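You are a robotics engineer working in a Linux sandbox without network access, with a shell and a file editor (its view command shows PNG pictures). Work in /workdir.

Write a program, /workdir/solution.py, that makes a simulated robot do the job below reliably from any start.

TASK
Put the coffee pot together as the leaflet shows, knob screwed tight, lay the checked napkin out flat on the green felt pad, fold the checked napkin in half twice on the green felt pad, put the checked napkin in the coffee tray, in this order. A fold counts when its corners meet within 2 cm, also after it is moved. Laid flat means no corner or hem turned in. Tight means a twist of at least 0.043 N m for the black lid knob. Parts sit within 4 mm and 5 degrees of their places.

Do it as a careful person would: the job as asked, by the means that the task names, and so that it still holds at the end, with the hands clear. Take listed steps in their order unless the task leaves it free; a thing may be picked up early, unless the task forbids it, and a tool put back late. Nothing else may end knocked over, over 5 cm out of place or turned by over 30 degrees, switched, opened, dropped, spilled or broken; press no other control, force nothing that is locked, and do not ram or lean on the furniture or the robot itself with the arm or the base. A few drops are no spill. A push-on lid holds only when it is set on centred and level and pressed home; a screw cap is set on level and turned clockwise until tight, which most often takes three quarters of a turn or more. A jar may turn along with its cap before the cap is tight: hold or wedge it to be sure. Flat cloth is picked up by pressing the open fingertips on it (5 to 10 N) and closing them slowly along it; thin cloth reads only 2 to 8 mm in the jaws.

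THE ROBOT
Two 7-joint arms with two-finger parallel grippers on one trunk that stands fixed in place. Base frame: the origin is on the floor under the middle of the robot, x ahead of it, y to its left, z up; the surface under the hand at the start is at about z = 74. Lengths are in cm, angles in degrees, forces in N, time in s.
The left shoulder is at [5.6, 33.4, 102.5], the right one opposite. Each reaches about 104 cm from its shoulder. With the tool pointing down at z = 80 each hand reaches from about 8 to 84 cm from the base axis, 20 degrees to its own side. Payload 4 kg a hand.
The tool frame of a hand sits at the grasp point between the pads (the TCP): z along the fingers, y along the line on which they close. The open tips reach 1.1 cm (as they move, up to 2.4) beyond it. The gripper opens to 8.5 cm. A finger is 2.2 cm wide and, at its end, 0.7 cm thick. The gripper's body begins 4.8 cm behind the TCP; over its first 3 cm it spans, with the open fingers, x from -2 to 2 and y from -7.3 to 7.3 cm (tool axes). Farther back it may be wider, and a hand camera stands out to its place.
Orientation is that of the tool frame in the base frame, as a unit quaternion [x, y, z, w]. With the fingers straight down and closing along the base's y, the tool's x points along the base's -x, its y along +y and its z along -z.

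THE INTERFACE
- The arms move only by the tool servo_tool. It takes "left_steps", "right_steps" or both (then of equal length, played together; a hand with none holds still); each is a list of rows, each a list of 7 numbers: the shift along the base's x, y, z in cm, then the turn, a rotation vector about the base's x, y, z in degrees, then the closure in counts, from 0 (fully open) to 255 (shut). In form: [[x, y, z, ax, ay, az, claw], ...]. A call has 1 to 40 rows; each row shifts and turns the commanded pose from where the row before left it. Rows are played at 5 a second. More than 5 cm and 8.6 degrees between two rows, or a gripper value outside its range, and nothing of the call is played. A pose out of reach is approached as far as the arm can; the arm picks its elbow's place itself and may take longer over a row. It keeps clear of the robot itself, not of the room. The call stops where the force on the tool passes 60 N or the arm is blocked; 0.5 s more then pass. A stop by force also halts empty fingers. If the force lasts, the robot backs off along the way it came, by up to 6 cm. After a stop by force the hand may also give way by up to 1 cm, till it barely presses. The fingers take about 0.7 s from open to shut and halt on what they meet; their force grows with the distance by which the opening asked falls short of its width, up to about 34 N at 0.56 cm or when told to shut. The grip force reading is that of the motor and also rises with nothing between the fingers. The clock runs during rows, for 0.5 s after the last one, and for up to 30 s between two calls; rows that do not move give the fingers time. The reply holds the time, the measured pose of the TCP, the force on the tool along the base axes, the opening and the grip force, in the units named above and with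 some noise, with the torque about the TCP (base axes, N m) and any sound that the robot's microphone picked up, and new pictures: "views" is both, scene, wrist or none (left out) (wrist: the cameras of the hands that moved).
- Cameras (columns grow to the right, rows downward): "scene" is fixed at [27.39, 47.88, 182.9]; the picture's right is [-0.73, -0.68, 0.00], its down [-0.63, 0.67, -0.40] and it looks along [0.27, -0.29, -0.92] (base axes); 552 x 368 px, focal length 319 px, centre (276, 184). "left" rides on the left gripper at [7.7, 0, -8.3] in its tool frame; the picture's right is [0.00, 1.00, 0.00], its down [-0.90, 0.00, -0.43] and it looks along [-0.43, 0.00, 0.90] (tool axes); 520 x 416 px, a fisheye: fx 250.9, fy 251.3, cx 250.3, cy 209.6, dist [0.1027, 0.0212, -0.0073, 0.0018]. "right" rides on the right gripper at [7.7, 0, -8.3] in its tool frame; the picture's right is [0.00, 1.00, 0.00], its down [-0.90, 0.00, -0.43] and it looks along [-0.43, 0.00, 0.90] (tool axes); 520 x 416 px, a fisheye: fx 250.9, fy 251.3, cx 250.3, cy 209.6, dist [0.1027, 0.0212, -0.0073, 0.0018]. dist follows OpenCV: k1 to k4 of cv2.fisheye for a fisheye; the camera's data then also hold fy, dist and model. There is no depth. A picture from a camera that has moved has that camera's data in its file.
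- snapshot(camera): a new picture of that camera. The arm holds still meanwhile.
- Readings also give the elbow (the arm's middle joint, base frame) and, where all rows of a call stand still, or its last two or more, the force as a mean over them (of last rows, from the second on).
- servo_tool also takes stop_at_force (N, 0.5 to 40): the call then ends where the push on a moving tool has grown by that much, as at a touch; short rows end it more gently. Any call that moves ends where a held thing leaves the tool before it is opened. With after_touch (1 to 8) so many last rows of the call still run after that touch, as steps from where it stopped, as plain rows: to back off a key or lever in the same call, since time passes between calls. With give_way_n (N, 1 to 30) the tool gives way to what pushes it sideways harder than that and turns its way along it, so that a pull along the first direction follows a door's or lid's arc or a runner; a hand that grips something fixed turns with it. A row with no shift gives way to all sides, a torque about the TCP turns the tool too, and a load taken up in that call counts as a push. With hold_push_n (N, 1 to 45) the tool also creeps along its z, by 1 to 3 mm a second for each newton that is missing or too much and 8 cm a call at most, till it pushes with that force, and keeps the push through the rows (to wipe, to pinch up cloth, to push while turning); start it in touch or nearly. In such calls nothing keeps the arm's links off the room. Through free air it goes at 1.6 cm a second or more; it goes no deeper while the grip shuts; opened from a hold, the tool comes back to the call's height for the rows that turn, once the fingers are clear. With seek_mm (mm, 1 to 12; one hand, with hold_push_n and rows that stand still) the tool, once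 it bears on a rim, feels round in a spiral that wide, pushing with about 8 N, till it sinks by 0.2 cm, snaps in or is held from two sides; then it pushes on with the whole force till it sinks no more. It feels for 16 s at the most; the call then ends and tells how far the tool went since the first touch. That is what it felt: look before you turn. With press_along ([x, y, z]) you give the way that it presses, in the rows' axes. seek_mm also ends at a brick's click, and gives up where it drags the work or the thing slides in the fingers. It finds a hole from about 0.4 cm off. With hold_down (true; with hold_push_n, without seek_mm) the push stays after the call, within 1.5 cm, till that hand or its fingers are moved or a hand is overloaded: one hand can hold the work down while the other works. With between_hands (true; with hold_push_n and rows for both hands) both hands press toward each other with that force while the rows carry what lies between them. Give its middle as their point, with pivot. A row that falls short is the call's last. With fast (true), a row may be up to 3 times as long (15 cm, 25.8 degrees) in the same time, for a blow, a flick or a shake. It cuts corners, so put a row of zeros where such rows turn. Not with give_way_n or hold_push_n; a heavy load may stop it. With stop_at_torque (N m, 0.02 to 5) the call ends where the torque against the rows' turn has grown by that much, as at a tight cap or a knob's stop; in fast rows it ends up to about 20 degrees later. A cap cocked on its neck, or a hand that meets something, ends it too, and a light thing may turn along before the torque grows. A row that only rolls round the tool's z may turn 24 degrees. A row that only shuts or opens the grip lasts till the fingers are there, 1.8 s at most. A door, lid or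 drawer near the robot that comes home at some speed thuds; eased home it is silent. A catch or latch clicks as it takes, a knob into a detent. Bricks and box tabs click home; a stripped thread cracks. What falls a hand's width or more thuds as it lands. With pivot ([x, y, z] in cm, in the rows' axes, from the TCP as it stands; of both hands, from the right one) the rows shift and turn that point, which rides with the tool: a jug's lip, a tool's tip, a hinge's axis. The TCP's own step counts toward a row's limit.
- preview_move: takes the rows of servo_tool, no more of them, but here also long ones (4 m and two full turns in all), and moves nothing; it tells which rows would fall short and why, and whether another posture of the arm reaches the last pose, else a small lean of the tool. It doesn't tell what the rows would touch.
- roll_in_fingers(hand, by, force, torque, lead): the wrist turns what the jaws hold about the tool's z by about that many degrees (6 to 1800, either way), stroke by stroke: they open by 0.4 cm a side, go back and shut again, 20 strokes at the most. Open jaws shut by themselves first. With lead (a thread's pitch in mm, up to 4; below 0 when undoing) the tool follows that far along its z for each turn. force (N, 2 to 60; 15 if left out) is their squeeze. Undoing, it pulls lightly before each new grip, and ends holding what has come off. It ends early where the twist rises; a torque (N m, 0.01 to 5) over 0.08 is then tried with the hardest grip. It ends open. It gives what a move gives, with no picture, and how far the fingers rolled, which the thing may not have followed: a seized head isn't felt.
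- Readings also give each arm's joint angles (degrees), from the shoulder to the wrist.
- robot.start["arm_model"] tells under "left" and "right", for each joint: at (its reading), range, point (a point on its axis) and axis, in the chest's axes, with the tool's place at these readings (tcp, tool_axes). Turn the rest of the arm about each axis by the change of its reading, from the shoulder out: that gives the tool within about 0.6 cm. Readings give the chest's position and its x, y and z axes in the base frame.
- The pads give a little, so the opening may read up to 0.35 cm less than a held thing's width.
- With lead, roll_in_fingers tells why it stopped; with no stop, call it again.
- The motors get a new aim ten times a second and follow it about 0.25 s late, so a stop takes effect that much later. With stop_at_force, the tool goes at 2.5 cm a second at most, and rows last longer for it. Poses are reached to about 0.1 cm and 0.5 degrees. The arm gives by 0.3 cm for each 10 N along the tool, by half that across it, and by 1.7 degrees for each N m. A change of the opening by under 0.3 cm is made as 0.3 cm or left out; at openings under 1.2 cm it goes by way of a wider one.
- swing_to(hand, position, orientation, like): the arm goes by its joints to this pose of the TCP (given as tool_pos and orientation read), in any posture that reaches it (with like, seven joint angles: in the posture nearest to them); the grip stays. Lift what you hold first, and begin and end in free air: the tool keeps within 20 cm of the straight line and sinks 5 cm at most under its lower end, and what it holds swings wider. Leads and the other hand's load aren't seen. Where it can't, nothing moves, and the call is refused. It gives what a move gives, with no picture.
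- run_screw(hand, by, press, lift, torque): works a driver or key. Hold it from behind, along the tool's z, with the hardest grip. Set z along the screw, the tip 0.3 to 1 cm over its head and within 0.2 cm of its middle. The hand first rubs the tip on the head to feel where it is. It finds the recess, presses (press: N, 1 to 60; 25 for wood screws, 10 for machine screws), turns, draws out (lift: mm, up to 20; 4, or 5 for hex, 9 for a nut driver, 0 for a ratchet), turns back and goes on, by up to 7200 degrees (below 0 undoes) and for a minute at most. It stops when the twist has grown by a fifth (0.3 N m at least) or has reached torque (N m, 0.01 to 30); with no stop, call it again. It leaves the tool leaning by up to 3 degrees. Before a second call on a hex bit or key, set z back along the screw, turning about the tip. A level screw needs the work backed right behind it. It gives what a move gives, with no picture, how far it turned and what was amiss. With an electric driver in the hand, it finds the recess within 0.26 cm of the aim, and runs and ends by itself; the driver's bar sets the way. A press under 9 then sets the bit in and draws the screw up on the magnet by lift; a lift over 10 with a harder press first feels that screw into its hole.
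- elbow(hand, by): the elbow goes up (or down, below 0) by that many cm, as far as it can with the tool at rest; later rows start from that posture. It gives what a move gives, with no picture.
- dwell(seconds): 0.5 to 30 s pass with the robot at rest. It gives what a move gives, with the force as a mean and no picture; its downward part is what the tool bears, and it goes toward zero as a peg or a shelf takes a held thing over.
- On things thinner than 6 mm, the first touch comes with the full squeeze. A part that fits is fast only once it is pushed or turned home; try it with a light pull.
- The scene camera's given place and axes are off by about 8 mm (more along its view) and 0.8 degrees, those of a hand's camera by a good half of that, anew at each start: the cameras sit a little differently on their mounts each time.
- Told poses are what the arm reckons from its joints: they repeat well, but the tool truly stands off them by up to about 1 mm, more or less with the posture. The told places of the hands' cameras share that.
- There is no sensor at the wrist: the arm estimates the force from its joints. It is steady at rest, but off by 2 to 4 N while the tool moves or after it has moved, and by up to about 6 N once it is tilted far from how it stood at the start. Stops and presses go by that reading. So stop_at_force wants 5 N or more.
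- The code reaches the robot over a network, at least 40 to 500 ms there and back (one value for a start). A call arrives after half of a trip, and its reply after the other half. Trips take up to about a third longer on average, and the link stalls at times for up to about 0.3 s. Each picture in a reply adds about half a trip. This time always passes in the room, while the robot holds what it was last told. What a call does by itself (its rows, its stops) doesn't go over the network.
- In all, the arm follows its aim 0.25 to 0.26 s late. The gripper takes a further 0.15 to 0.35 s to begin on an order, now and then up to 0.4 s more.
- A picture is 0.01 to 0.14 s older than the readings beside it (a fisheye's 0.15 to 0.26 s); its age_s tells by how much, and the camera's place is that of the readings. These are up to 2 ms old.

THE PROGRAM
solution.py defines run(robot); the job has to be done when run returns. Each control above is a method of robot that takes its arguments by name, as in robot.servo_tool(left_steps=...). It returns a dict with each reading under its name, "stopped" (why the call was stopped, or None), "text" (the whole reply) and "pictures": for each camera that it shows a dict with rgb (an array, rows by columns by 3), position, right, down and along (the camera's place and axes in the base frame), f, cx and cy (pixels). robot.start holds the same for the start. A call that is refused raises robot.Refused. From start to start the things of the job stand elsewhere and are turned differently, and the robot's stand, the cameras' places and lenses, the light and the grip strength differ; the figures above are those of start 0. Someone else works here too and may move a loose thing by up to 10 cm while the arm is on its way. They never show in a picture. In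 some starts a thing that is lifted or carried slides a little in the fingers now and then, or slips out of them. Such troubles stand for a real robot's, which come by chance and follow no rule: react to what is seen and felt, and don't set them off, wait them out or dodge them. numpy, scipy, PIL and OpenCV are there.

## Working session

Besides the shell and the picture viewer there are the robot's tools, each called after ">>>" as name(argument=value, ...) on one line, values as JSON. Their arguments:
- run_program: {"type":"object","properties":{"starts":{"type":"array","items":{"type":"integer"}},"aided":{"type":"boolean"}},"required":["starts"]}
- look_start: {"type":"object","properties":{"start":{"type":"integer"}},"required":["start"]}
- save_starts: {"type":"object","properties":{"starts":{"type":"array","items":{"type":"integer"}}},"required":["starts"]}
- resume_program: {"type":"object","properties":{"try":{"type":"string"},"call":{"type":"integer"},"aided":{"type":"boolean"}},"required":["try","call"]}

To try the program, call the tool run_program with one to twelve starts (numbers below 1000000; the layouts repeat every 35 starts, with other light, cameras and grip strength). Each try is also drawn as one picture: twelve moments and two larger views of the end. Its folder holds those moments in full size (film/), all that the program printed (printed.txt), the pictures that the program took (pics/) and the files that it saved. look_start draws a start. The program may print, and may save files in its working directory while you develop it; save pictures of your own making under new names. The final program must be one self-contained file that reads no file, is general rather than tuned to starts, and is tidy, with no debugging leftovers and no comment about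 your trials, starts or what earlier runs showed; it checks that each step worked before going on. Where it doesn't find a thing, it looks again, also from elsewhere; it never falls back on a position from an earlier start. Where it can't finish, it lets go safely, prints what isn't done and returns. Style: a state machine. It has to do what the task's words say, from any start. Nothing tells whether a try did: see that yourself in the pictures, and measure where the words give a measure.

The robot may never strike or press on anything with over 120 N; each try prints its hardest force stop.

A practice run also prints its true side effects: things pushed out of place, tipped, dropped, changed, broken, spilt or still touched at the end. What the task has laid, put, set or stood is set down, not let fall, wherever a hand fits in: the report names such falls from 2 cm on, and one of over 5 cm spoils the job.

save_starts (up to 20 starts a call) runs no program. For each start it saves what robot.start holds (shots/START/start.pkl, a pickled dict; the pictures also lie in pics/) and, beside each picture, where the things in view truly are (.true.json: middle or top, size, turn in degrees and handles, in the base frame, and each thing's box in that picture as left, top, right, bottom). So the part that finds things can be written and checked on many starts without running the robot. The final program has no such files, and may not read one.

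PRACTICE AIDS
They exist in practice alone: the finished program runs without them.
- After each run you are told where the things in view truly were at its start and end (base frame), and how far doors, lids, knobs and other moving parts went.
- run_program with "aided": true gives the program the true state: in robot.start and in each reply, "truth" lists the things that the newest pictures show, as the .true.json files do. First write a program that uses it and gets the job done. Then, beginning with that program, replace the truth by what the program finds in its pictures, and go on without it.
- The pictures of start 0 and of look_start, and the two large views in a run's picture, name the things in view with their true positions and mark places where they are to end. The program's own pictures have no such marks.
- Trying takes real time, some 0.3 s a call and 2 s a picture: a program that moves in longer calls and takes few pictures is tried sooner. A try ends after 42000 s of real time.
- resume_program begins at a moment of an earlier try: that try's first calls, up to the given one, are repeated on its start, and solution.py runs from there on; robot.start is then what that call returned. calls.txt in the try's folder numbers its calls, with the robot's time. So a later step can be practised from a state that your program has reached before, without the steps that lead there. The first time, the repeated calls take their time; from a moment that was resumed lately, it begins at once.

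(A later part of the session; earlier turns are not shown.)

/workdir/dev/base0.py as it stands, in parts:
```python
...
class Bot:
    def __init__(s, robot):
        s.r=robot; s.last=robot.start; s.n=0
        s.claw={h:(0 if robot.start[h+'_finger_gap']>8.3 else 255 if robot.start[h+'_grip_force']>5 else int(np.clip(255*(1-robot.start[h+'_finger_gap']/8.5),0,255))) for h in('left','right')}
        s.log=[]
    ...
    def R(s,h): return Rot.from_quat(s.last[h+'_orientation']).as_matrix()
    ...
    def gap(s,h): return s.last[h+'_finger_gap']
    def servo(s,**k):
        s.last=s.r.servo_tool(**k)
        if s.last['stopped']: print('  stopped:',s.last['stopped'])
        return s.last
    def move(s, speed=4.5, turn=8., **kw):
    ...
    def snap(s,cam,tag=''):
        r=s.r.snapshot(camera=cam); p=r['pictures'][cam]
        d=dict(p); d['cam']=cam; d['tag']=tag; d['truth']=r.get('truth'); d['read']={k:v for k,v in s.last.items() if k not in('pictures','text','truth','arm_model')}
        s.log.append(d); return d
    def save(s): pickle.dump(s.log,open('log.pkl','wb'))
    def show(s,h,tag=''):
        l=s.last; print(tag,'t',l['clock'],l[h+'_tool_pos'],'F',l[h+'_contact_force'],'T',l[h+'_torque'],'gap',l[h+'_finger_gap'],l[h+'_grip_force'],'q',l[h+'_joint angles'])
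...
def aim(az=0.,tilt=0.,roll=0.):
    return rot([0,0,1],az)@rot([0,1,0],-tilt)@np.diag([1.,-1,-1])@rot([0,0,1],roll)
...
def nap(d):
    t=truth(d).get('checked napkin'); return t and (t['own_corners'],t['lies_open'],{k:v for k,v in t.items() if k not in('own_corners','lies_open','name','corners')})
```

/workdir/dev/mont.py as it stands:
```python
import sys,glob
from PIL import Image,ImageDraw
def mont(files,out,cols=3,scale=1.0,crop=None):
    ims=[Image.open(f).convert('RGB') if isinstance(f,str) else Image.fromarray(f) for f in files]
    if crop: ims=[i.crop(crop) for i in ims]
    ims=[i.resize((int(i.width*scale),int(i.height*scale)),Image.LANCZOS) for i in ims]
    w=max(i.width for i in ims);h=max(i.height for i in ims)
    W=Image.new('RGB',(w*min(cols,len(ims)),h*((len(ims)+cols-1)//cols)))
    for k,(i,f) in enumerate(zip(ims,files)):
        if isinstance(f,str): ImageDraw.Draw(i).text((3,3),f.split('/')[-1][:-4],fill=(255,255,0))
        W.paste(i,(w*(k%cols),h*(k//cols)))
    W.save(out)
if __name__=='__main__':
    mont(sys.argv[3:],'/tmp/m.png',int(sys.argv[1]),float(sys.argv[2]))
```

>>> run_program(starts=[0], aided=true)

```text
start 0: the program ran to its end; ended at 53 s after 21 calls; force stops 0; side effects: none; picture: runs/003_start0/film.png
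truly, at the start (base frame, cm): blue enamel pot middle [68.5, 41.0, 80.0], turned 4.0 degrees; filter chamber middle [67.9, 66.3, 78.0], turned -10.0 degrees; coffee tamper middle [57.4, 54.8, 76.7], turned -101.0 degrees; water sieve middle [46.2, 59.4, 74.9], turned 87.0 degrees; enamel lid middle [40.1, 39.5, 75.5], turned -43.0 degrees; black lid knob middle [46.9, 68.3, 75.1], turned 116.0 degrees; checked napkin middle [49.2, -12.9, 75.8], its own corners [[43.3, -4.1, 74.1], [40.6, -12.7, 74.6], [50.3, -15.0, 79.6], [51.6, -5.1, 74.1]], 20% lying open; green felt pad top [58.0, 15.3, 74.4], turned -90.0 degrees; coffee tray top [84.9, -15.4, 74.5], turned -112.0 degrees
truly, at the end (base frame, cm): blue enamel pot middle [68.5, 41.0, 80.0], turned 4.0 degrees; filter chamber middle [67.9, 66.3, 78.0], turned -10.0 degrees; coffee tamper middle [57.4, 54.8, 76.7], turned -101.0 degrees; water sieve middle [46.2, 59.4, 74.9], turned 87.0 degrees; enamel lid middle [40.1, 39.5, 75.5], turned -43.0 degrees; black lid knob middle [46.9, 68.3, 75.1], turned 116.0 degrees; checked napkin middle [54.3, 13.9, 75.8], its own corners [[45.0, 11.7, 74.7], [57.1, 13.2, 74.5], [50.4, 8.1, 75.0], [54.5, 26.6, 74.5]], 26% lying open; green felt pad top [58.0, 15.3, 74.4], turned -90.0 degrees; coffee tray top [84.9, -15.4, 74.5], turned -112.0 degrees
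home t 8.3 [52.02, 30.03, 108.06] F [-1.1, 0.5, -0.1] T [-0.16, -0.12, -0.08] gap 8.53 0.0 q [-0.9, 6.9, -6.3, 96.3, 3.3, 56.9, -6.3]
home t 16.3 [51.99, -30.0, 107.96] F [0.9, 0.6, 1.1] T [-0.09, 0.24, -0.02] gap 8.53 0.0 q [1.0, 6.9, -4.4, 96.3, 3.2, 57.0, -6.5]
down t 22.3 [49.21, -12.94, 76.42] F [-0.6, 0.8, 2.9] T [-0.12, -0.07, 0.02] gap 6.51 1.0 q [20.6, 44.2, -6.1, 99.9, 6.9, 36.3, -30.7]
17.5076961517334
shut t 31.1 [49.41, -12.8, 76.87] F [0.7, 0.9, 8.8] T [0.05, 0.37, 0.12] gap 0.59 10.5 q [20.7, 43.9, -6.1, 99.4, 6.9, 37.0, -30.7]
62.18901801109314
([[44.1, -5.3, 75.0], [40.5, -13.9, 75.0], [50.3, -13.0, 75.6], [51.5, -6.0, 74.1]], 0.16, {'centre': [49.0, -12.6, 75.1], 'top_z': 78.6})
up t 35.2 [51.73, 4.96, 111.59] F [-0.1, 0.4, 0.2] T [-0.01, 0.03, -0.05] gap 0.53 7.4 q [38.0, 45.8, -7.0, 24.7, 5.1, 110.0, -41.2]
84.30281662940979
([[42.9, 4.2, 101.8], [53.3, 4.4, 86.3], [52.6, 4.8, 110.3], [53.8, 9.7, 104.5]], 0.12, {'centre': [52.9, 4.7, 103.8], 'top_z': 113.2}) 91.9108681678772
([[48.2, -2.5, 100.9], [53.0, 6.1, 86.2], [52.4, 5.7, 110.3], [48.7, 9.1, 104.6]], 0.12, {'centre': [52.5, 6.0, 103.7], 'top_z': 113.2}) 105.46627712249756
([[56.3, -1.0, 100.2], [50.7, 7.0, 86.1], [51.3, 6.0, 110.3], [46.7, 4.5, 104.4]], 0.12, {'centre': [51.1, 6.3, 103.6], 'top_z': 113.1}) 116.1674656867981
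([[45.0, 11.7, 74.7], [57.1, 13.2, 74.5], [50.4, 8.1, 75.0], [54.5, 26.6, 74.5]], 0.26, {'centre': [54.3, 13.9, 75.8], 'top_z': 80.1}) 154.26369619369507
```

```bash
cd /workdir; python3 dev/mont.py 3 1 $(ls runs/003_start0/pics/*.png | tail -n +4); cat runs/003_start0/calls.txt
```

```text
1 8.3 s swing_to
2 16.3 s swing_to
3 20.2 s servo_tool
4 22.3 s servo_tool
5 31.1 s servo_tool
6 31.2 s snapshot
7 35.2 s servo_tool
8 36.1 s servo_tool
9 36.4 s snapshot
10 38.8 s servo_tool
11 39.0 s snapshot
12 41.4 s servo_tool
13 41.6 s snapshot
14 41.9 s snapshot
15 42.3 s snapshot
16 46.1 s servo_tool
17 48.0 s servo_tool
18 50.1 s servo_tool
19 52.2 s servo_tool
20 52.5 s snapshot
21 52.8 s snapshot
```

View /tmp/m.png

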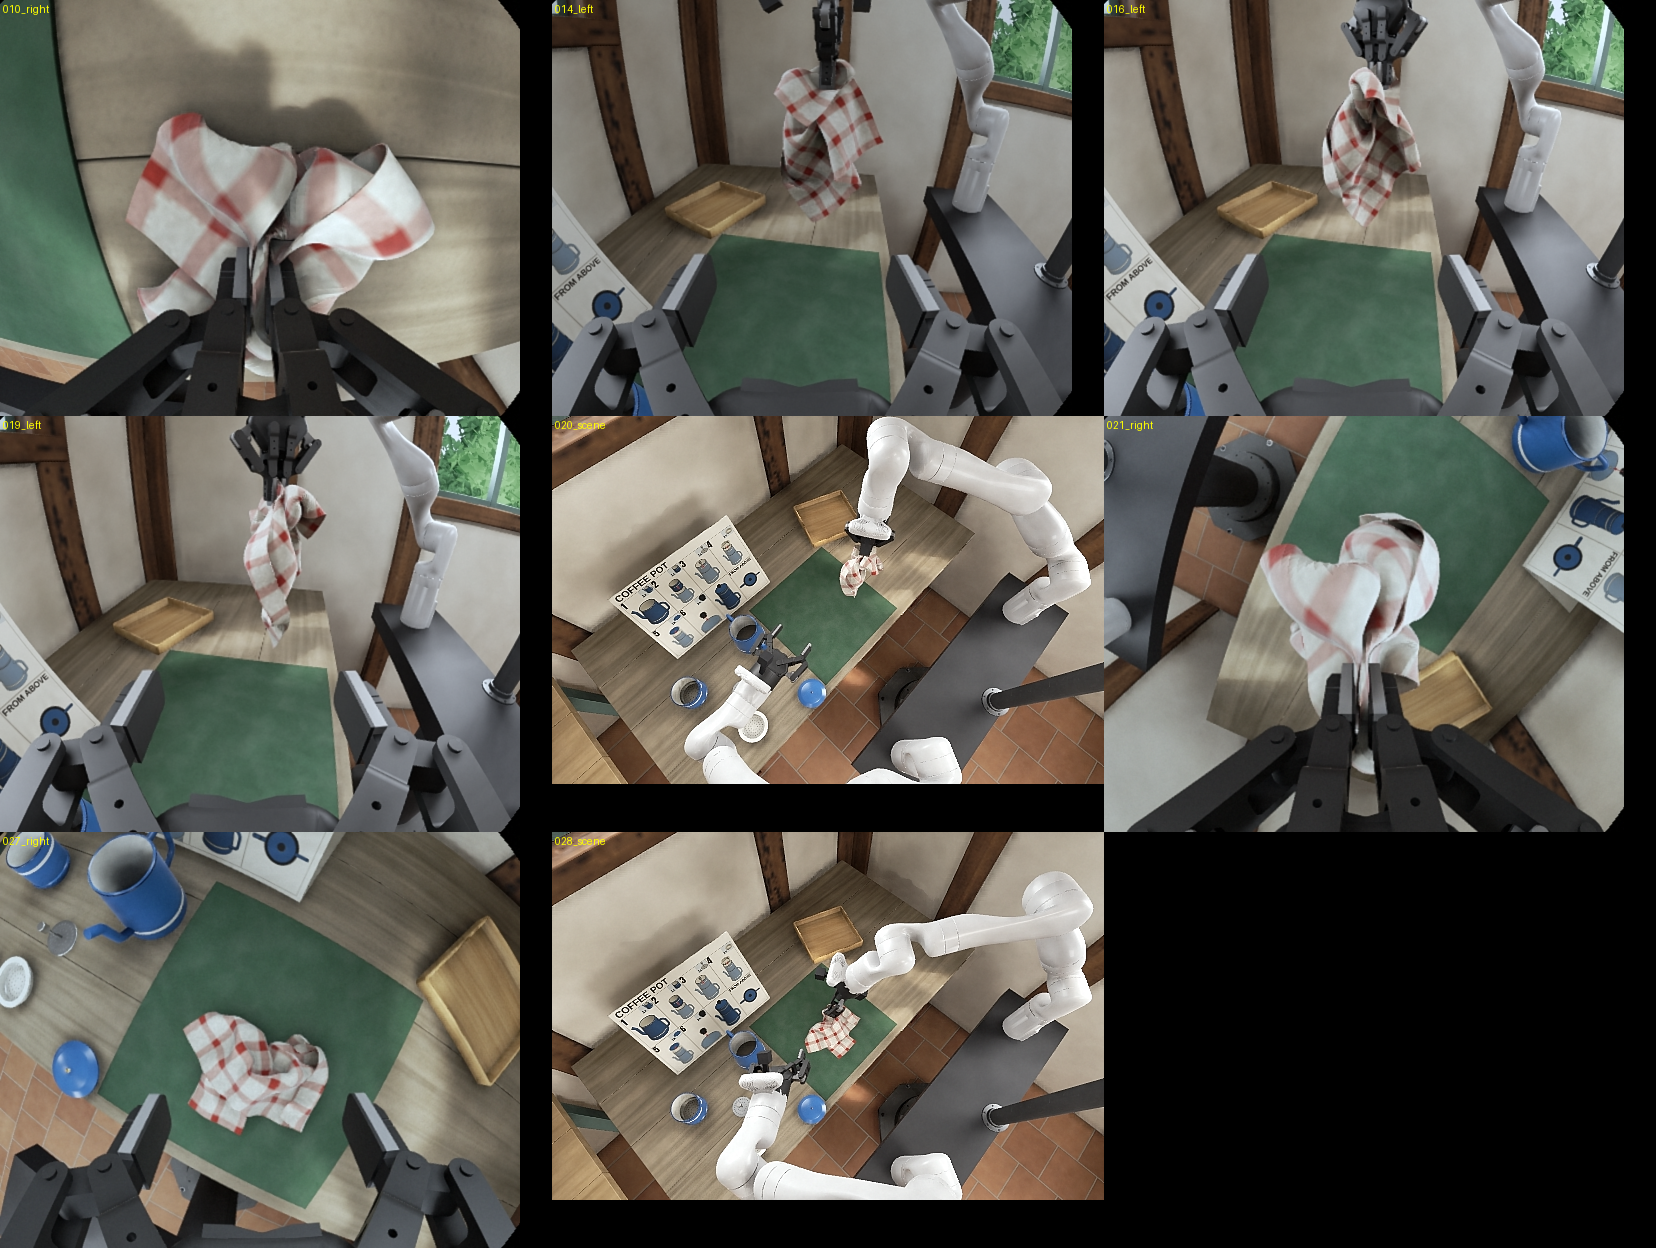

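```bash
cd /workdir; cat > dev/cam0.py <<'E'
import numpy as np, cv2
class View:
    def __init__(s,p):
        s.rgb=p['rgb']; s.o=np.array(p['position'],float)
        A=np.c_[p['right'],p['down'],p['along']]; u,_,v=np.linalg.svd(A); s.R=u@v
        s.f=np.array([p['f'],p.get('fy',p['f'])]); s.c=np.array([p['cx'],p['cy']])-0.5
        s.k=np.array(p['dist']) if p.get('model')=='fisheye' else None
    def _d(s,t):
        t2=t*t;k=s.k; return t*(1+t2*(k[0]+t2*(k[1]+t2*(k[2]+t2*k[3]))))
    def project(s,P):
        q=(np.asarray(P,float)-s.o)@s.R
        if s.k is None: return q[...,:2]/q[...,2:]*s.f+s.c
        r=np.hypot(q[...,0],q[...,1])+1e-9
        return q[...,:2]*(s._d(np.arctan2(r,q[...,2]))/r)[...,None]*s.f+s.c
    def rays(s,px):
        u=(np.asarray(px,float)-s.c)/s.f; r=np.linalg.norm(u,axis=-1)+1e-9
        if s.k is None: t=np.arctan(r)
        else: g=np.linspace(0,1.5,1500); t=np.interp(r,s._d(g),g)
        return np.concatenate([u*(np.sin(t)/r)[...,None],np.cos(t)[...,None]],-1)@s.R.T
    def on_plane(s,px,z):
        d=s.rays(px); return s.o+d*((z-s.o[2])/d[...,2])[...,None]
    def ortho(s,c,half,z,res=0.1):
        n=int(2*half/res); g=half-(np.arange(n)+.5)*res
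        X,Y=np.meshgrid(c[0]+g,c[1]+g,indexing='ij')
        px=s.project(np.stack([X,Y,np.full_like(X,z)],-1)).astype(np.float32)
        return cv2.remap(s.rgb,px[...,0],px[...,1],cv2.INTER_CUBIC)
def topix(P,c,half,res): return (int(round((c[1]+half-P[1])/res-.5)),int(round((c[0]+half-P[0])/res-.5)))
E
cat > dev/orth.py <<'E'
import sys,pickle
from cam0 import *
from mont import mont
def orth(d,c=None,half=24,res=0.08):
    v=View(d); t={a['name']:a for a in d['truth'] or []}.get('checked napkin')
    if c is None: c=t['centre']
    im=v.ortho(c,half,74.6,res)
    if t:
        for i,p in enumerate(t['own_corners']):
            q=topix(v.on_plane(v.project(p),74.6),c,half,res); cv2.circle(im,q,3,(0,0,255),1); cv2.putText(im,f'{i}:{p[2]-74.4:.1f}',(q[0]+5,q[1]),0,.4,(255,255,0))
    return im
if __name__=='__main__':
    ims=[]
    for r in sys.argv[3:]:
        L=pickle.load(open(r+'/log.pkl','rb'))
        ims+=[orth(d,res=float(sys.argv[2])) for d in L if d['tag']==sys.argv[1].strip('_')]
    mont(ims,'/tmp/m.png',3)
E
cd dev; python3 -c "
from orth import *
L=pickle.load(open('../runs/003_start0/log.pkl','rb'))
mont([orth(d,half=18,res=.06) for d in L[-2:]],'/tmp/m.png',2)"
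```

```text
(no output)
```

View /tmp/m.png

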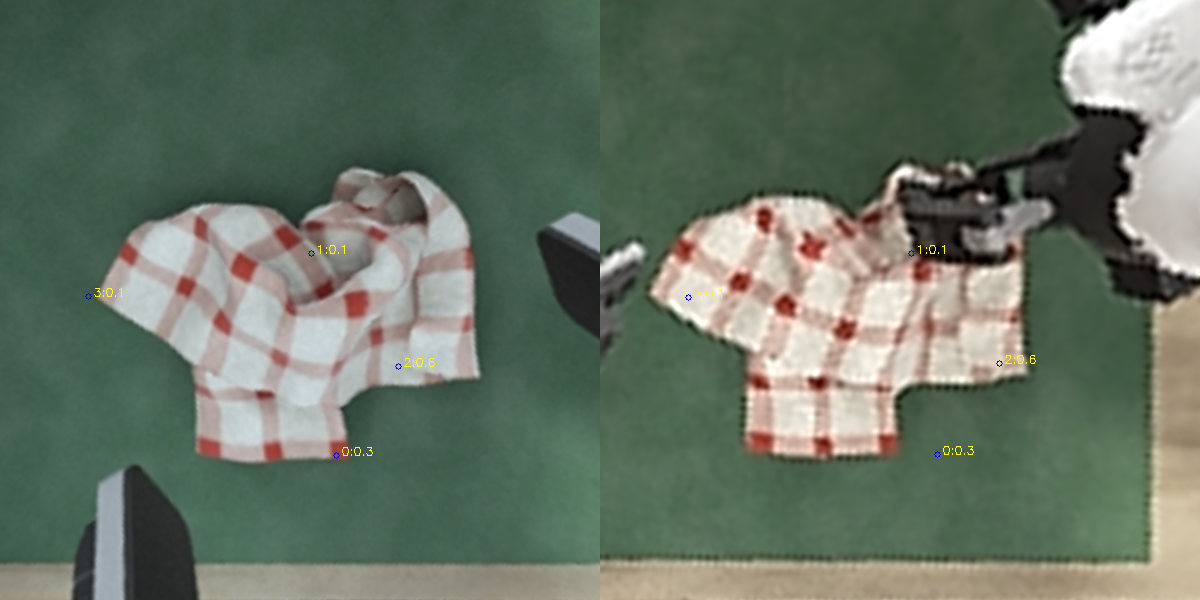

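```bash
cd /workdir; cat > dev/e3.py <<'E'
def run(robot):
    b=Bot(robot); t0=time.time()
    def both(tag): b.show('left',tag); b.show('right',tag); print('real',round(time.time()-t0,1))
    b.servo(left_steps=[[0,0,0.1,0,0,0,0]])
    pl=np.array([54.7,24.0]); pr=np.array([46.8,13.3])
    RL=aim(-90); RR=aim(45)
    b.move(left=[([*pl,84],RL,135)],right=[([50,-15,95],RR,135)])
    b.move(left=[([*pl,77.2],RL,135)],speed=2); both('down')
    b.snap('left')
    b.servo(left_steps=[[0,0,0,0,0,0,135]]*3+[[0,0,-.001,0,0,0,135+15*k] for k in range(1,9)],hold_push_n=7); b.claw['left']=255; both('pinch'); print(b.last['text'])
    b.snap('left')
    b.move(left=[([55,25,100],aim(-90)),([52,20,116],aim(-90,0))],right=[([45,-15,100],aim(60,70)),([48,-15,100],aim(85,85))],speed=4); both('up')
    for y in (-90,-30,30):
        b.move(left=(None,aim(y))); print(nap(b.snap('right')),time.time()-t0)
    b.move(left=(None,aim(-90)),right=([50,-25,100],aim(30,30)))
    b.move(left=[([58,0,116],aim(-90)),([58,10,100],aim(-90)),([58,32,80],aim(-90))],speed=3); both('laid')
    b.move(left=[([58,32,80.1],None,100),([50,40,105],aim(0),0)],right=[(None,None),([55,15,100],aim(30,25),0)])
    print(nap(b.snap('right','top')),time.time()-t0)
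    b.save()
E
sed -i 's/s.r=robot; s.last=robot.start; s.n=0/s.r=robot; s.n=0\n        if "left_tool_pos" not in robot.start: robot.start=robot.dwell(seconds=.5)\n        s.last=robot.start/' dev/base0.py
cat dev/base0.py dev/e3.py > solution.py
```

```text
(no output)
```

>>> resume_program(try="003_start0", call=19, aided=true)

```text
start 0: the program ran to its end; ended at 87 s after 17 calls; force stops 0; side effects: none; picture: runs/004_start0/film.png
truly, at the start (base frame, cm): blue enamel pot middle [68.5, 41.0, 80.0], turned 4.0 degrees; filter chamber middle [67.9, 66.3, 78.0], turned -10.0 degrees; coffee tamper middle [57.4, 54.8, 76.7], turned -101.0 degrees; water sieve middle [46.2, 59.4, 74.9], turned 87.0 degrees; enamel lid middle [40.1, 39.5, 75.5], turned -43.0 degrees; black lid knob middle [46.9, 68.3, 75.1], turned 116.0 degrees; checked napkin middle [49.2, -12.9, 75.8], its own corners [[43.3, -4.1, 74.1], [40.6, -12.7, 74.6], [50.3, -15.0, 79.6], [51.6, -5.1, 74.1]], 20% lying open; green felt pad top [58.0, 15.3, 74.4], turned -90.0 degrees; coffee tray top [84.9, -15.4, 74.5], turned -112.0 degrees
truly, at the end (base frame, cm): blue enamel pot middle [68.5, 41.0, 80.0], turned 4.0 degrees; filter chamber middle [67.9, 66.3, 78.0], turned -10.0 degrees; coffee tamper middle [57.4, 54.8, 76.7], turned -101.0 degrees; water sieve middle [46.2, 59.4, 74.9], turned 87.0 degrees; enamel lid middle [40.1, 39.5, 75.5], turned -43.0 degrees; black lid knob middle [46.9, 68.3, 75.1], turned 116.0 degrees; checked napkin middle [54.2, 14.0, 75.7], its own corners [[45.1, 11.6, 74.8], [57.1, 13.2, 74.5], [50.4, 8.1, 74.9], [53.6, 27.3, 74.5]], 27% lying open; green felt pad top [58.0, 15.3, 74.4], turned -90.0 degrees; coffee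 tray top [84.9, -15.4, 74.5], turned -112.0 degrees
 0.0 q [10.0, 28.8, -18.8, 88.5, 10.2, 64.4, 14.2]
real 3.9
pinch t 63.4 [54.83, 23.89, 76.94] F [2.8, -0.1, 6.6] T [-0.1, 0.3, -0.1] gap 0.0 27.5 q [6.0, 45.4, -7.1, 95.5, 7.9, 39.5, 73.0]
pinch t 63.4 [49.98, -15.02, 95.02] F [-0.5, 0.8, 1.1] T [-0.1, 0.01, 0.1] gap 4.03 0.0 q [10.0, 28.8, -18.8, 88.5, 10.2, 64.4, 14.2]
real 24.1
clock: 63.4
left_tool_pos: [54.83, 23.89, 76.94]
left_orientation: [-0.707, 0.707, -0.001, 0.001]
left_contact_force: [2.8, -0.1, 6.6]
left_mean force: [0.65, 0.6, 6.5]
left_torque: [-0.1, 0.3, -0.1]
left_finger_gap: 0.0
left_grip_force: 27.5
left_joint angles: [6.0, 45.4, -7.1, 95.5, 7.9, 39.5, 73.0]
left_elbow: [35.81, 30.41, 132.09]
right_tool_pos: [49.98, -15.02, 95.02]
right_orientation: [0.923, 0.385, 0.001, 0.002]
right_contact_force: [-0.5, 0.8, 1.1]
right_mean force: [-0.51, 0.82, 1.07]
right_torque: [-0.1, 0.01, 0.1]
right_finger_gap: 4.03
right_grip_force: 0.0
right_joint angles: [10.0, 28.8, -18.8, 88.5, 10.2, 64.4, 14.2]
right_elbow: [25.91, -30.1, 139.5]
left joints allow a turn about the tool's z of: [140.0, -310.0]
chest position: [-0.0, -0.0, 102.49]
chest axes: [[1.0, 0.0, 0.0001], [0.0, 1.0, 0.0001], [-0.0001, -0.0001, 1.0]]
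  stopped: stopped in row 9 (right hand): the arm was blocked (upper arm on something outside); the commanded pose is now the measured one
up t 67.1 [54.73, 24.59, 95.18] F [1.2, 1.5, -2.8] T [-0.29, 0.2, -0.08] gap 0.0 27.3 q [3.0, 30.3, -10.4, 84.2, 5.4, 66.1, 76.0]
up t 67.1 [45.87, -13.63, 98.86] F [2.4, -0.6, 2.9] T [-0.21, 0.44, 0.41] gap 4.03 0.1 q [-59.8, 42.5, -82.4, 133.3, -24.4, -0.6, 77.7]
real 29.7
([[45.1, 11.6, 74.8], [57.1, 13.2, 74.5], [50.4, 8.1, 74.9], [53.6, 27.3, 74.5]], 0.27, {'centre': [54.2, 14.0, 75.7], 'top_z': 80.1}) 32.12376832962036
([[45.1, 11.6, 74.8], [57.1, 13.2, 74.5], [50.4, 8.1, 74.9], [53.6, 27.3, 74.5]], 0.27, {'centre': [54.2, 14.0, 75.7], 'top_z': 80.1}) 34.736759662628174
([[45.1, 11.6, 74.8], [57.1, 13.2, 74.5], [50.4, 8.1, 74.9], [53.6, 27.3, 74.5]], 0.27, {'centre': [54.2, 14.0, 75.7], 'top_z': 80.1}) 37.11936116218567
laid t 80.5 [57.61, 2.69, 113.75] F [0.6, 2.1, -1.3] T [-0.42, 0.03, -0.03] gap 0.0 27.4 q [30.3, 49.7, -0.5, 11.9, 0.6, 118.2, 59.6]
laid t 80.5 [50.01, -24.94, 99.96] F [1.5, -2.9, 1.1] T [0.23, 0.37, 0.29] gap 4.03 0.0 q [-40.1, 10.0, -45.6, 116.9, -12.5, 29.3, 36.0]
real 42.1
([[45.1, 11.6, 74.8], [57.1, 13.2, 74.5], [50.4, 8.1, 74.9], [53.6, 27.3, 74.5]], 0.27, {'centre': [54.2, 14.0, 75.7], 'top_z': 80.1}) 47.469072341918945
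```

```bash
cd /workdir; python3 dev/mont.py 3 1 $(ls runs/004_start0/pics/*.png | tail -n 6|head -3) runs/004_start0/film/0[3-8]*; cat runs/004_start0/calls.txt; head -5 runs/004_start0/printed.txt
```

```text
1 8.3 s swing_to
2 16.3 s swing_to
3 20.2 s servo_tool
4 22.3 s servo_tool
5 31.1 s servo_tool
6 31.2 s snapshot
7 35.2 s servo_tool
8 36.1 s servo_tool
9 36.4 s snapshot
10 38.8 s servo_tool
11 39.0 s snapshot
12 41.4 s servo_tool
13 41.6 s snapshot
14 41.9 s snapshot
15 42.3 s snapshot
16 46.1 s servo_tool
17 48.0 s servo_tool
18 50.1 s servo_tool
19 52.2 s servo_tool
20 53.2 s servo_tool
21 55.9 s servo_tool
22 57.4 s servo_tool
23 57.6 s snapshot
24 63.4 s servo_tool
25 63.6 s snapshot
26 67.1 s servo_tool
27 68.1 s servo_tool
28 68.3 s snapshot
29 70.7 s servo_tool
30 70.9 s snapshot
31 73.3 s servo_tool
32 73.5 s snapshot
33 77.5 s servo_tool
34 80.5 s servo_tool
35 86.7 s servo_tool
36 86.9 s snapshot
down t 57.4 [54.61, 23.9, 77.17] F [1.6, 0.6, -0.1] T [-0.1, 0.13, 0.06] gap 4.0 0.1 q [5.9, 45.0, -7.1, 95.7, 7.6, 39.8, 73.2]
down t 57.4 [49.99, -15.02, 95.02] F [-0.4, 0.8, 1.1] T [-0.11, 0.04, 0.11] gap 4.03 0.0 q [10.0, 28.8, -18.8, 88.5, 10.2, 64.4, 14.2]
real 3.9
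pinch t 63.4 [54.83, 23.89, 76.94] F [2.8, -0.1, 6.6] T [-0.1, 0.3, -0.1] gap 0.0 27.5 q [6.0, 45.4, -7.1, 95.5, 7.9, 39.5, 73.0]
pinch t 63.4 [49.98, -15.02, 95.02] F [-0.5, 0.8, 1.1] T [-0.1, 0.01, 0.1] gap 4.03 0.0 q [10.0, 28.8, -18.8, 88.5, 10.2, 64.4, 14.2]
```

View /tmp/m.png

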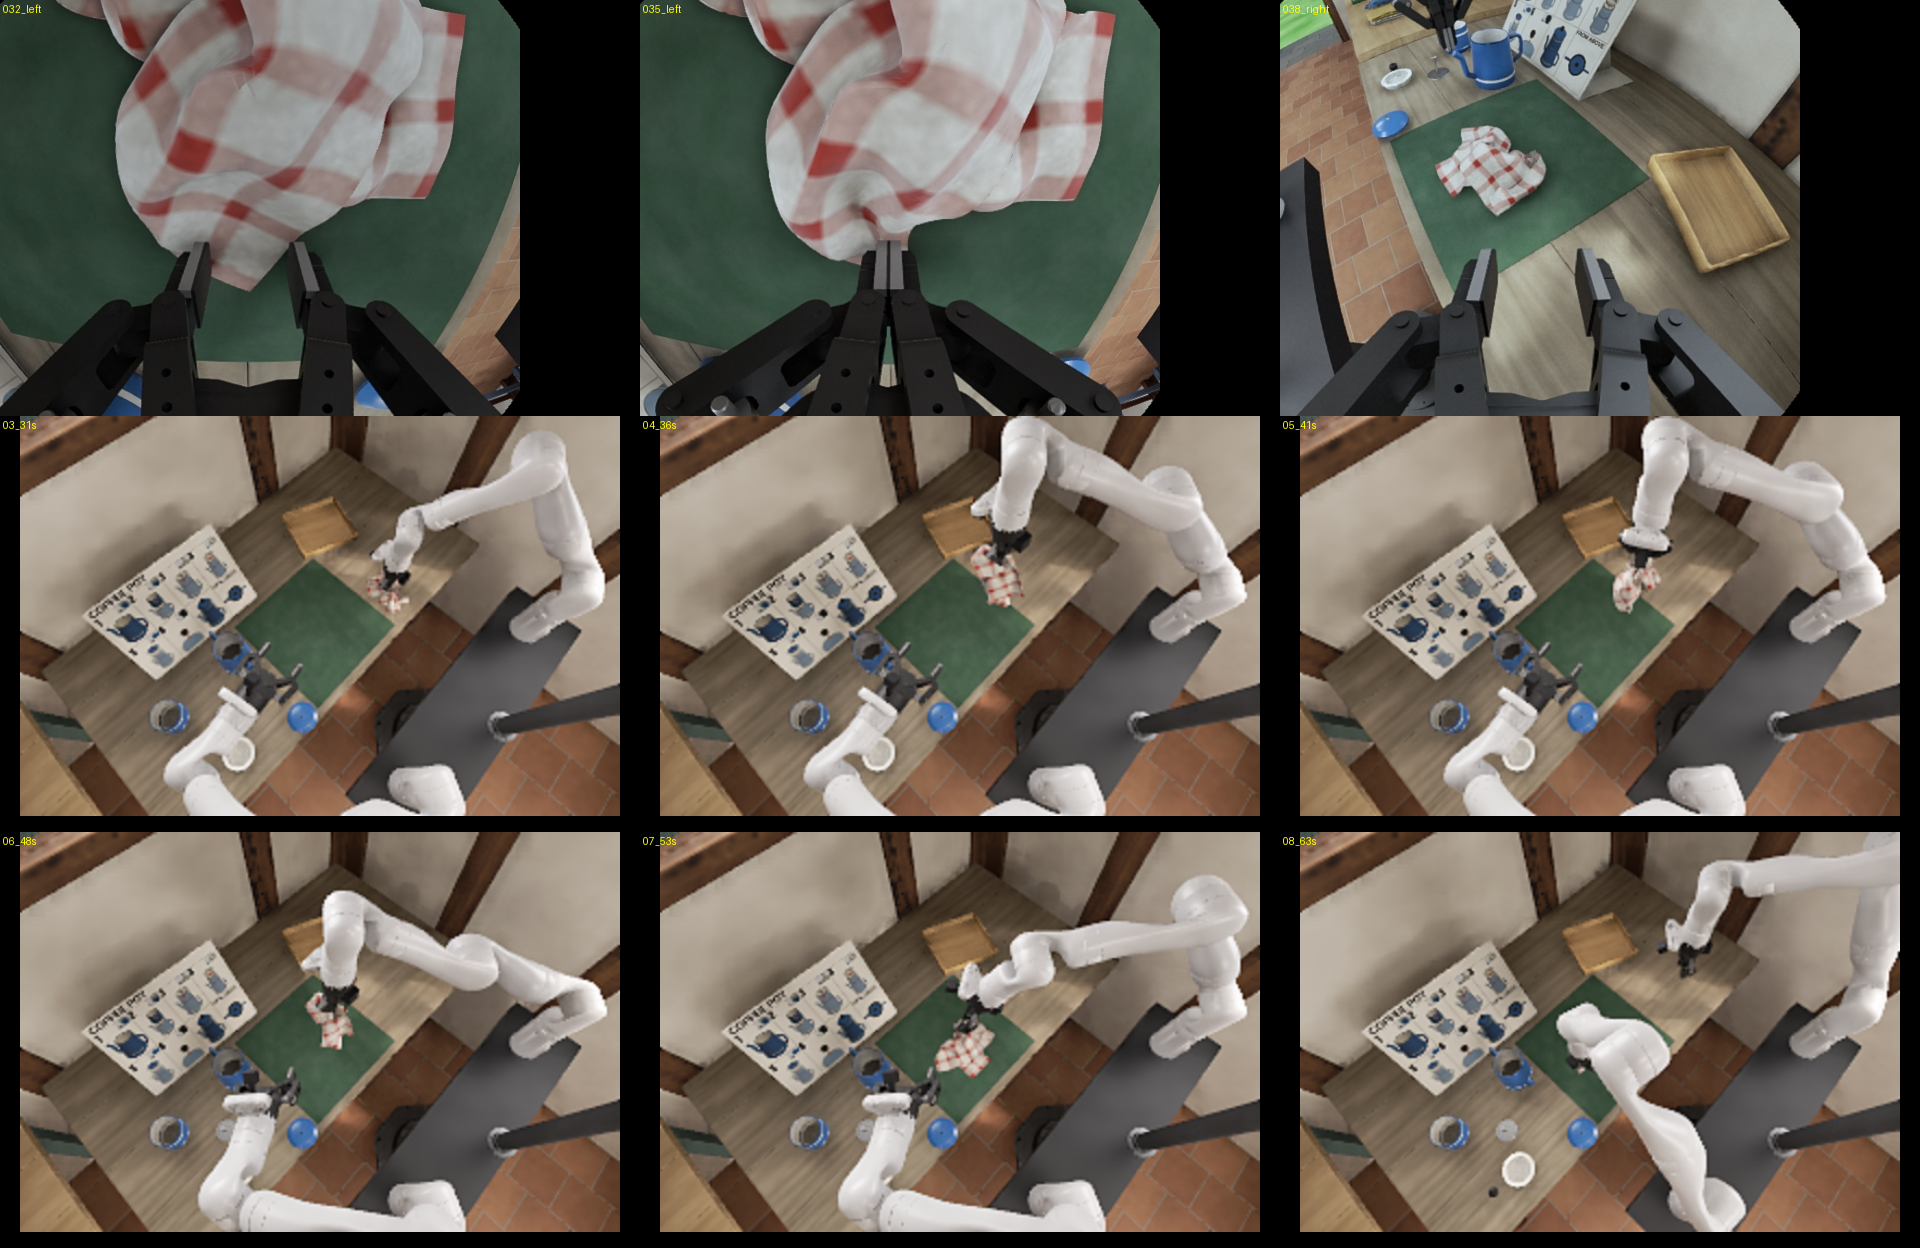

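```bash
cd /workdir; cat >> dev/base0.py <<'E'
def claw(g): return float(np.clip(255*(1-g/8.53),0,255))
def tip(g): return 2.4-5.715+np.sqrt(5.715**2-(g/2-.62)**2)
def u2(deg): return np.array([np.cos(np.radians(deg)),np.sin(np.radians(deg))])
def pinch(b,hs,g,n=8,push=7):
    c=claw(g)
    b.servo(**{h+'_steps':[[0,0,0,0,0,0,c]]*1+[[0,0,-.001,0,0,0,c+(255-c)*k/n] for k in range(1,n+1)] for h in hs},hold_push_n=push)
    for h in hs: b.claw[h]=255
E
cat > dev/e3.py <<'E'
def run(robot):
    b=Bot(robot); t0=time.time()
    def both(tag): b.show('left',tag); b.show('right',tag); print('real',round(time.time()-t0,1))
    pl=np.array([55.2,22.8])
    RL=aim(0); g=6
    b.move(left=[([*pl,84],RL,claw(g))],right=[([55,-10,100],aim(40,40),135)])
    b.move(left=[([*pl,76.8],RL)],speed=2); both('down')
    pinch(b,['left'],g); both('pinch')
    b.snap('left')
    b.move(left=[([55,25,100],aim(0)),([52,20,116],aim(0,0))],right=[(None,None),([55,-5,103],aim(70,60))],speed=4); both('up')
    if b.gap('left')<0.1: return
    for y in (0,-60,-120):
        b.move(left=(None,aim(y))); print(nap(b.snap('right')),time.time()-t0)
    b.move(left=(None,aim(0)),right=([55,-25,100],aim(0,30)))
    b.move(left=[([50,5,112],aim(0)),([52,12,100],aim(0)),([52,32,80],aim(0))],speed=3); both('laid')
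    b.move(left=[([52,32,80.1],None,100),([50,40,105],aim(0),0)],right=[(None,None),([55,15,100],aim(30,25),0)])
    print(nap(b.snap('right','top')),time.time()-t0)
    b.save()
E
cat dev/base0.py dev/e3.py > solution.py
```

```text
(no output)
```

>>> resume_program(try="003_start0", call=19, aided=true)

```text
start 0: the program ran to its end; ended at 83 s after 15 calls; force stops 0; side effects: none; picture: runs/005_start0/film.png
truly, at the start (base frame, cm): blue enamel pot middle [68.5, 41.0, 80.0], turned 4.0 degrees; filter chamber middle [67.9, 66.3, 78.0], turned -10.0 degrees; coffee tamper middle [57.4, 54.8, 76.7], turned -101.0 degrees; water sieve middle [46.2, 59.4, 74.9], turned 87.0 degrees; enamel lid middle [40.1, 39.5, 75.5], turned -43.0 degrees; black lid knob middle [46.9, 68.3, 75.1], turned 116.0 degrees; checked napkin middle [49.2, -12.9, 75.8], its own corners [[43.3, -4.1, 74.1], [40.6, -12.7, 74.6], [50.3, -15.0, 79.6], [51.6, -5.1, 74.1]], 20% lying open; green felt pad top [58.0, 15.3, 74.4], turned -90.0 degrees; coffee tray top [84.9, -15.4, 74.5], turned -112.0 degrees
truly, at the end (base frame, cm): blue enamel pot middle [68.5, 41.0, 80.0], turned 4.0 degrees; filter chamber middle [67.9, 66.3, 78.0], turned -10.0 degrees; coffee tamper middle [57.4, 54.8, 76.7], turned -101.0 degrees; water sieve middle [46.2, 59.4, 74.9], turned 87.0 degrees; enamel lid middle [40.1, 39.5, 75.5], turned -43.0 degrees; black lid knob middle [46.9, 68.3, 75.1], turned 116.0 degrees; checked napkin middle [52.1, 18.1, 75.8], its own corners [[50.8, 16.3, 74.5], [54.4, 4.5, 74.5], [42.0, 12.0, 76.1], [50.1, 34.6, 74.4]], 46% lying open; green felt pad top [58.0, 15.3, 74.4], turned -90.0 degrees; coffee tray top [84.9, -15.4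, 74.5], turned -112.0 degrees
down t 56.5 [55.21, 22.79, 76.71] F [-0.4, 0.1, -0.4] T [-0.08, -0.09, 0.01] gap 6.04 0.2 q [28.0, 47.9, 26.9, 95.1, -29.0, 44.2, 12.1]
down t 56.5 [54.95, -10.0, 100.07] F [2.0, -0.4, 2.5] T [-0.13, 0.55, 0.16] gap 4.0 0.1 q [-17.1, 19.8, -43.2, 113.0, 2.0, 13.7, 18.5]
real 4.1
pinch t 61.2 [55.34, 22.65, 76.98] F [0.0, -1.8, 6.1] T [-0.05, -0.07, -0.11] gap 0.25 33.8 q [27.9, 47.5, 26.6, 95.2, -29.0, 43.9, 12.3]
pinch t 61.2 [54.93, -10.01, 100.08] F [1.9, -0.4, 2.4] T [-0.12, 0.56, 0.16] gap 4.0 0.1 q [-17.1, 19.8, -43.2, 113.0, 2.0, 13.7, 18.5]
real 19.1
up t 64.5 [51.81, 20.18, 115.65] F [0.8, -0.2, -2.8] T [0.03, 0.02, -0.01] gap 0.25 34.0 q [34.7, 25.3, 36.0, 57.0, -14.7, 102.3, -4.7]
up t 64.5 [55.02, -4.94, 103.03] F [1.2, -1.6, 2.0] T [-0.05, 0.31, 0.2] gap 3.97 0.1 q [-41.0, 52.4, -79.0, 108.3, 11.6, 15.6, 49.6]
real 32.7
([[51.2, 21.7, 90.5], [53.3, 15.5, 78.2], [46.0, 17.2, 92.7], [52.3, 21.2, 111.3]], 0.14, {'centre': [52.0, 19.7, 98.0], 'top_z': 115.6}) 37.98161959648132
([[52.8, 21.2, 90.4], [50.8, 14.8, 77.9], [46.0, 22.7, 91.6], [53.1, 20.1, 111.3]], 0.15, {'centre': [52.2, 19.3, 97.6], 'top_z': 115.5}) 46.7395977973938
([[53.8, 18.2, 90.0], [47.5, 18.6, 77.7], [49.1, 24.9, 91.3], [52.4, 19.0, 111.3]], 0.15, {'centre': [50.9, 19.5, 97.4], 'top_z': 115.5}) 56.75694990158081
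laid t 79.7 [52.03, 31.97, 79.99] F [0.1, 0.3, -1.6] T [-0.05, 0.01, -0.01] gap 0.25 33.3 q [18.5, 40.5, 26.5, 103.0, -25.3, 42.6, 21.2]
laid t 79.7 [55.03, -25.02, 99.94] F [1.6, -1.3, 0.1] T [0.11, 0.3, 0.05] gap 4.0 0.0 q [3.5, 11.4, -11.5, 111.8, 19.9, 28.6, -29.4]
real 88.0
([[50.8, 16.3, 74.5], [54.4, 4.5, 74.5], [42.0, 12.0, 76.1], [50.1, 34.6, 74.4]], 0.46, {'centre': [52.1, 18.1, 75.8], 'top_z': 80.2}) 96.52772378921509
```

```bash
cd /workdir; R=$(ls -d runs/*|tail -1); python3 dev/mont.py 3 1 $(ls $R/pics/*.png | tail -n 5); tail -n +20 $R/calls.txt|cut -d' ' -f1,2|xargs; head -7 $R/printed.txt
```

```text
20 55.0 21 56.5 22 61.2 23 61.5 24 64.5 25 65.4 26 65.5 27 68.0 28 68.2 29 70.6 30 70.9 31 74.8 32 79.7 33 82.4 34 82.6
down t 56.5 [55.21, 22.79, 76.71] F [-0.4, 0.1, -0.4] T [-0.08, -0.09, 0.01] gap 6.04 0.2 q [28.0, 47.9, 26.9, 95.1, -29.0, 44.2, 12.1]
down t 56.5 [54.95, -10.0, 100.07] F [2.0, -0.4, 2.5] T [-0.13, 0.55, 0.16] gap 4.0 0.1 q [-17.1, 19.8, -43.2, 113.0, 2.0, 13.7, 18.5]
real 4.1
pinch t 61.2 [55.34, 22.65, 76.98] F [0.0, -1.8, 6.1] T [-0.05, -0.07, -0.11] gap 0.25 33.8 q [27.9, 47.5, 26.6, 95.2, -29.0, 43.9, 12.3]
pinch t 61.2 [54.93, -10.01, 100.08] F [1.9, -0.4, 2.4] T [-0.12, 0.56, 0.16] gap 4.0 0.1 q [-17.1, 19.8, -43.2, 113.0, 2.0, 13.7, 18.5]
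real 19.1
up t 64.5 [51.81, 20.18, 115.65] F [0.8, -0.2, -2.8] T [0.03, 0.02, -0.01] gap 0.25 34.0 q [34.7, 25.3, 36.0, 57.0, -14.7, 102.3, -4.7]
```

View /tmp/m.png

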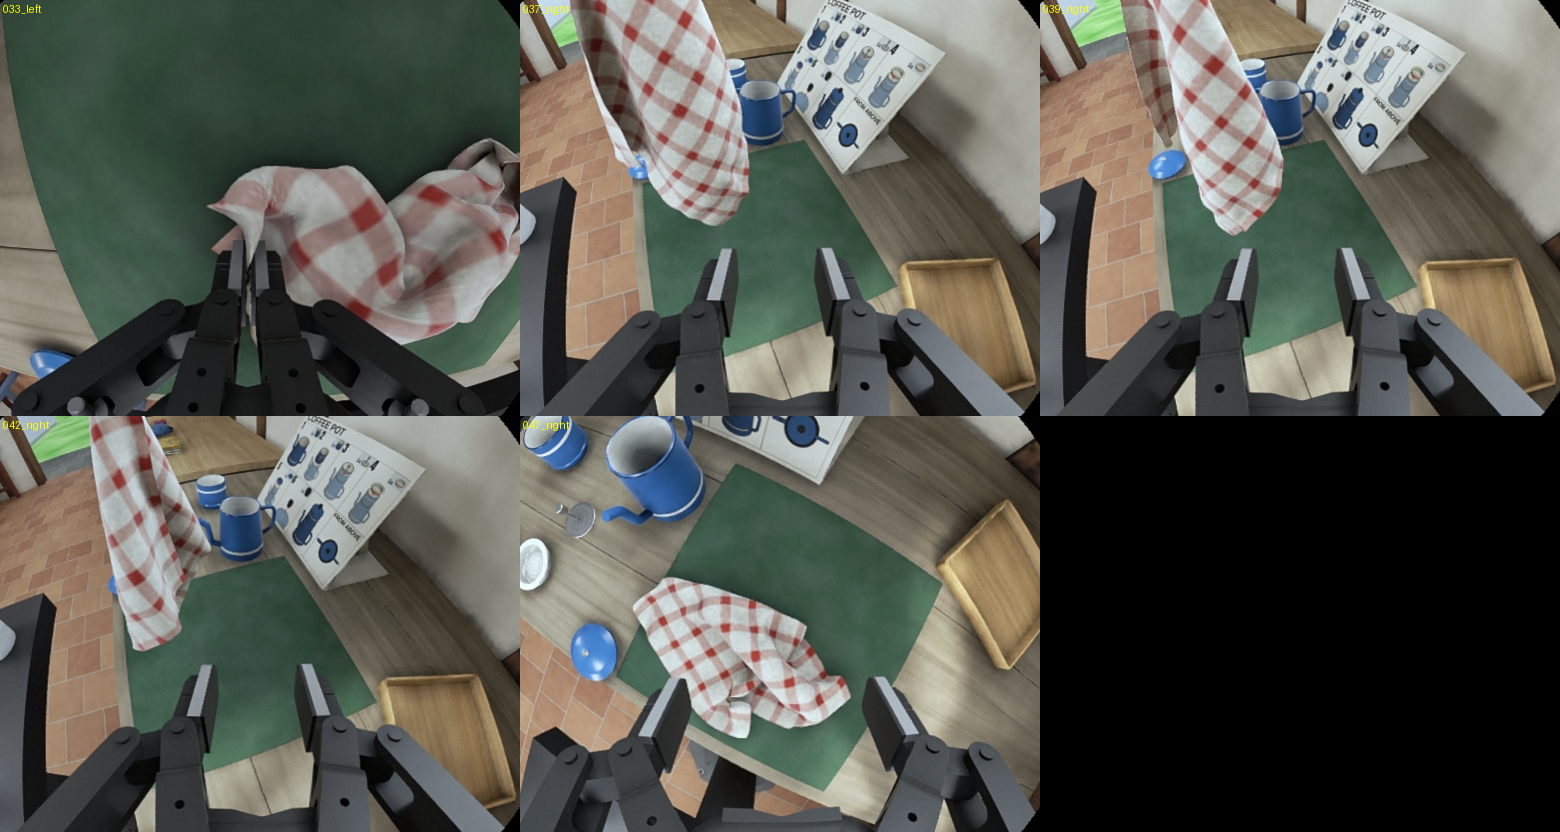

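```bash
cd /workdir/dev; python3 orth.py top 0.05 ../runs/005_start0
```

```text
(no output)
```

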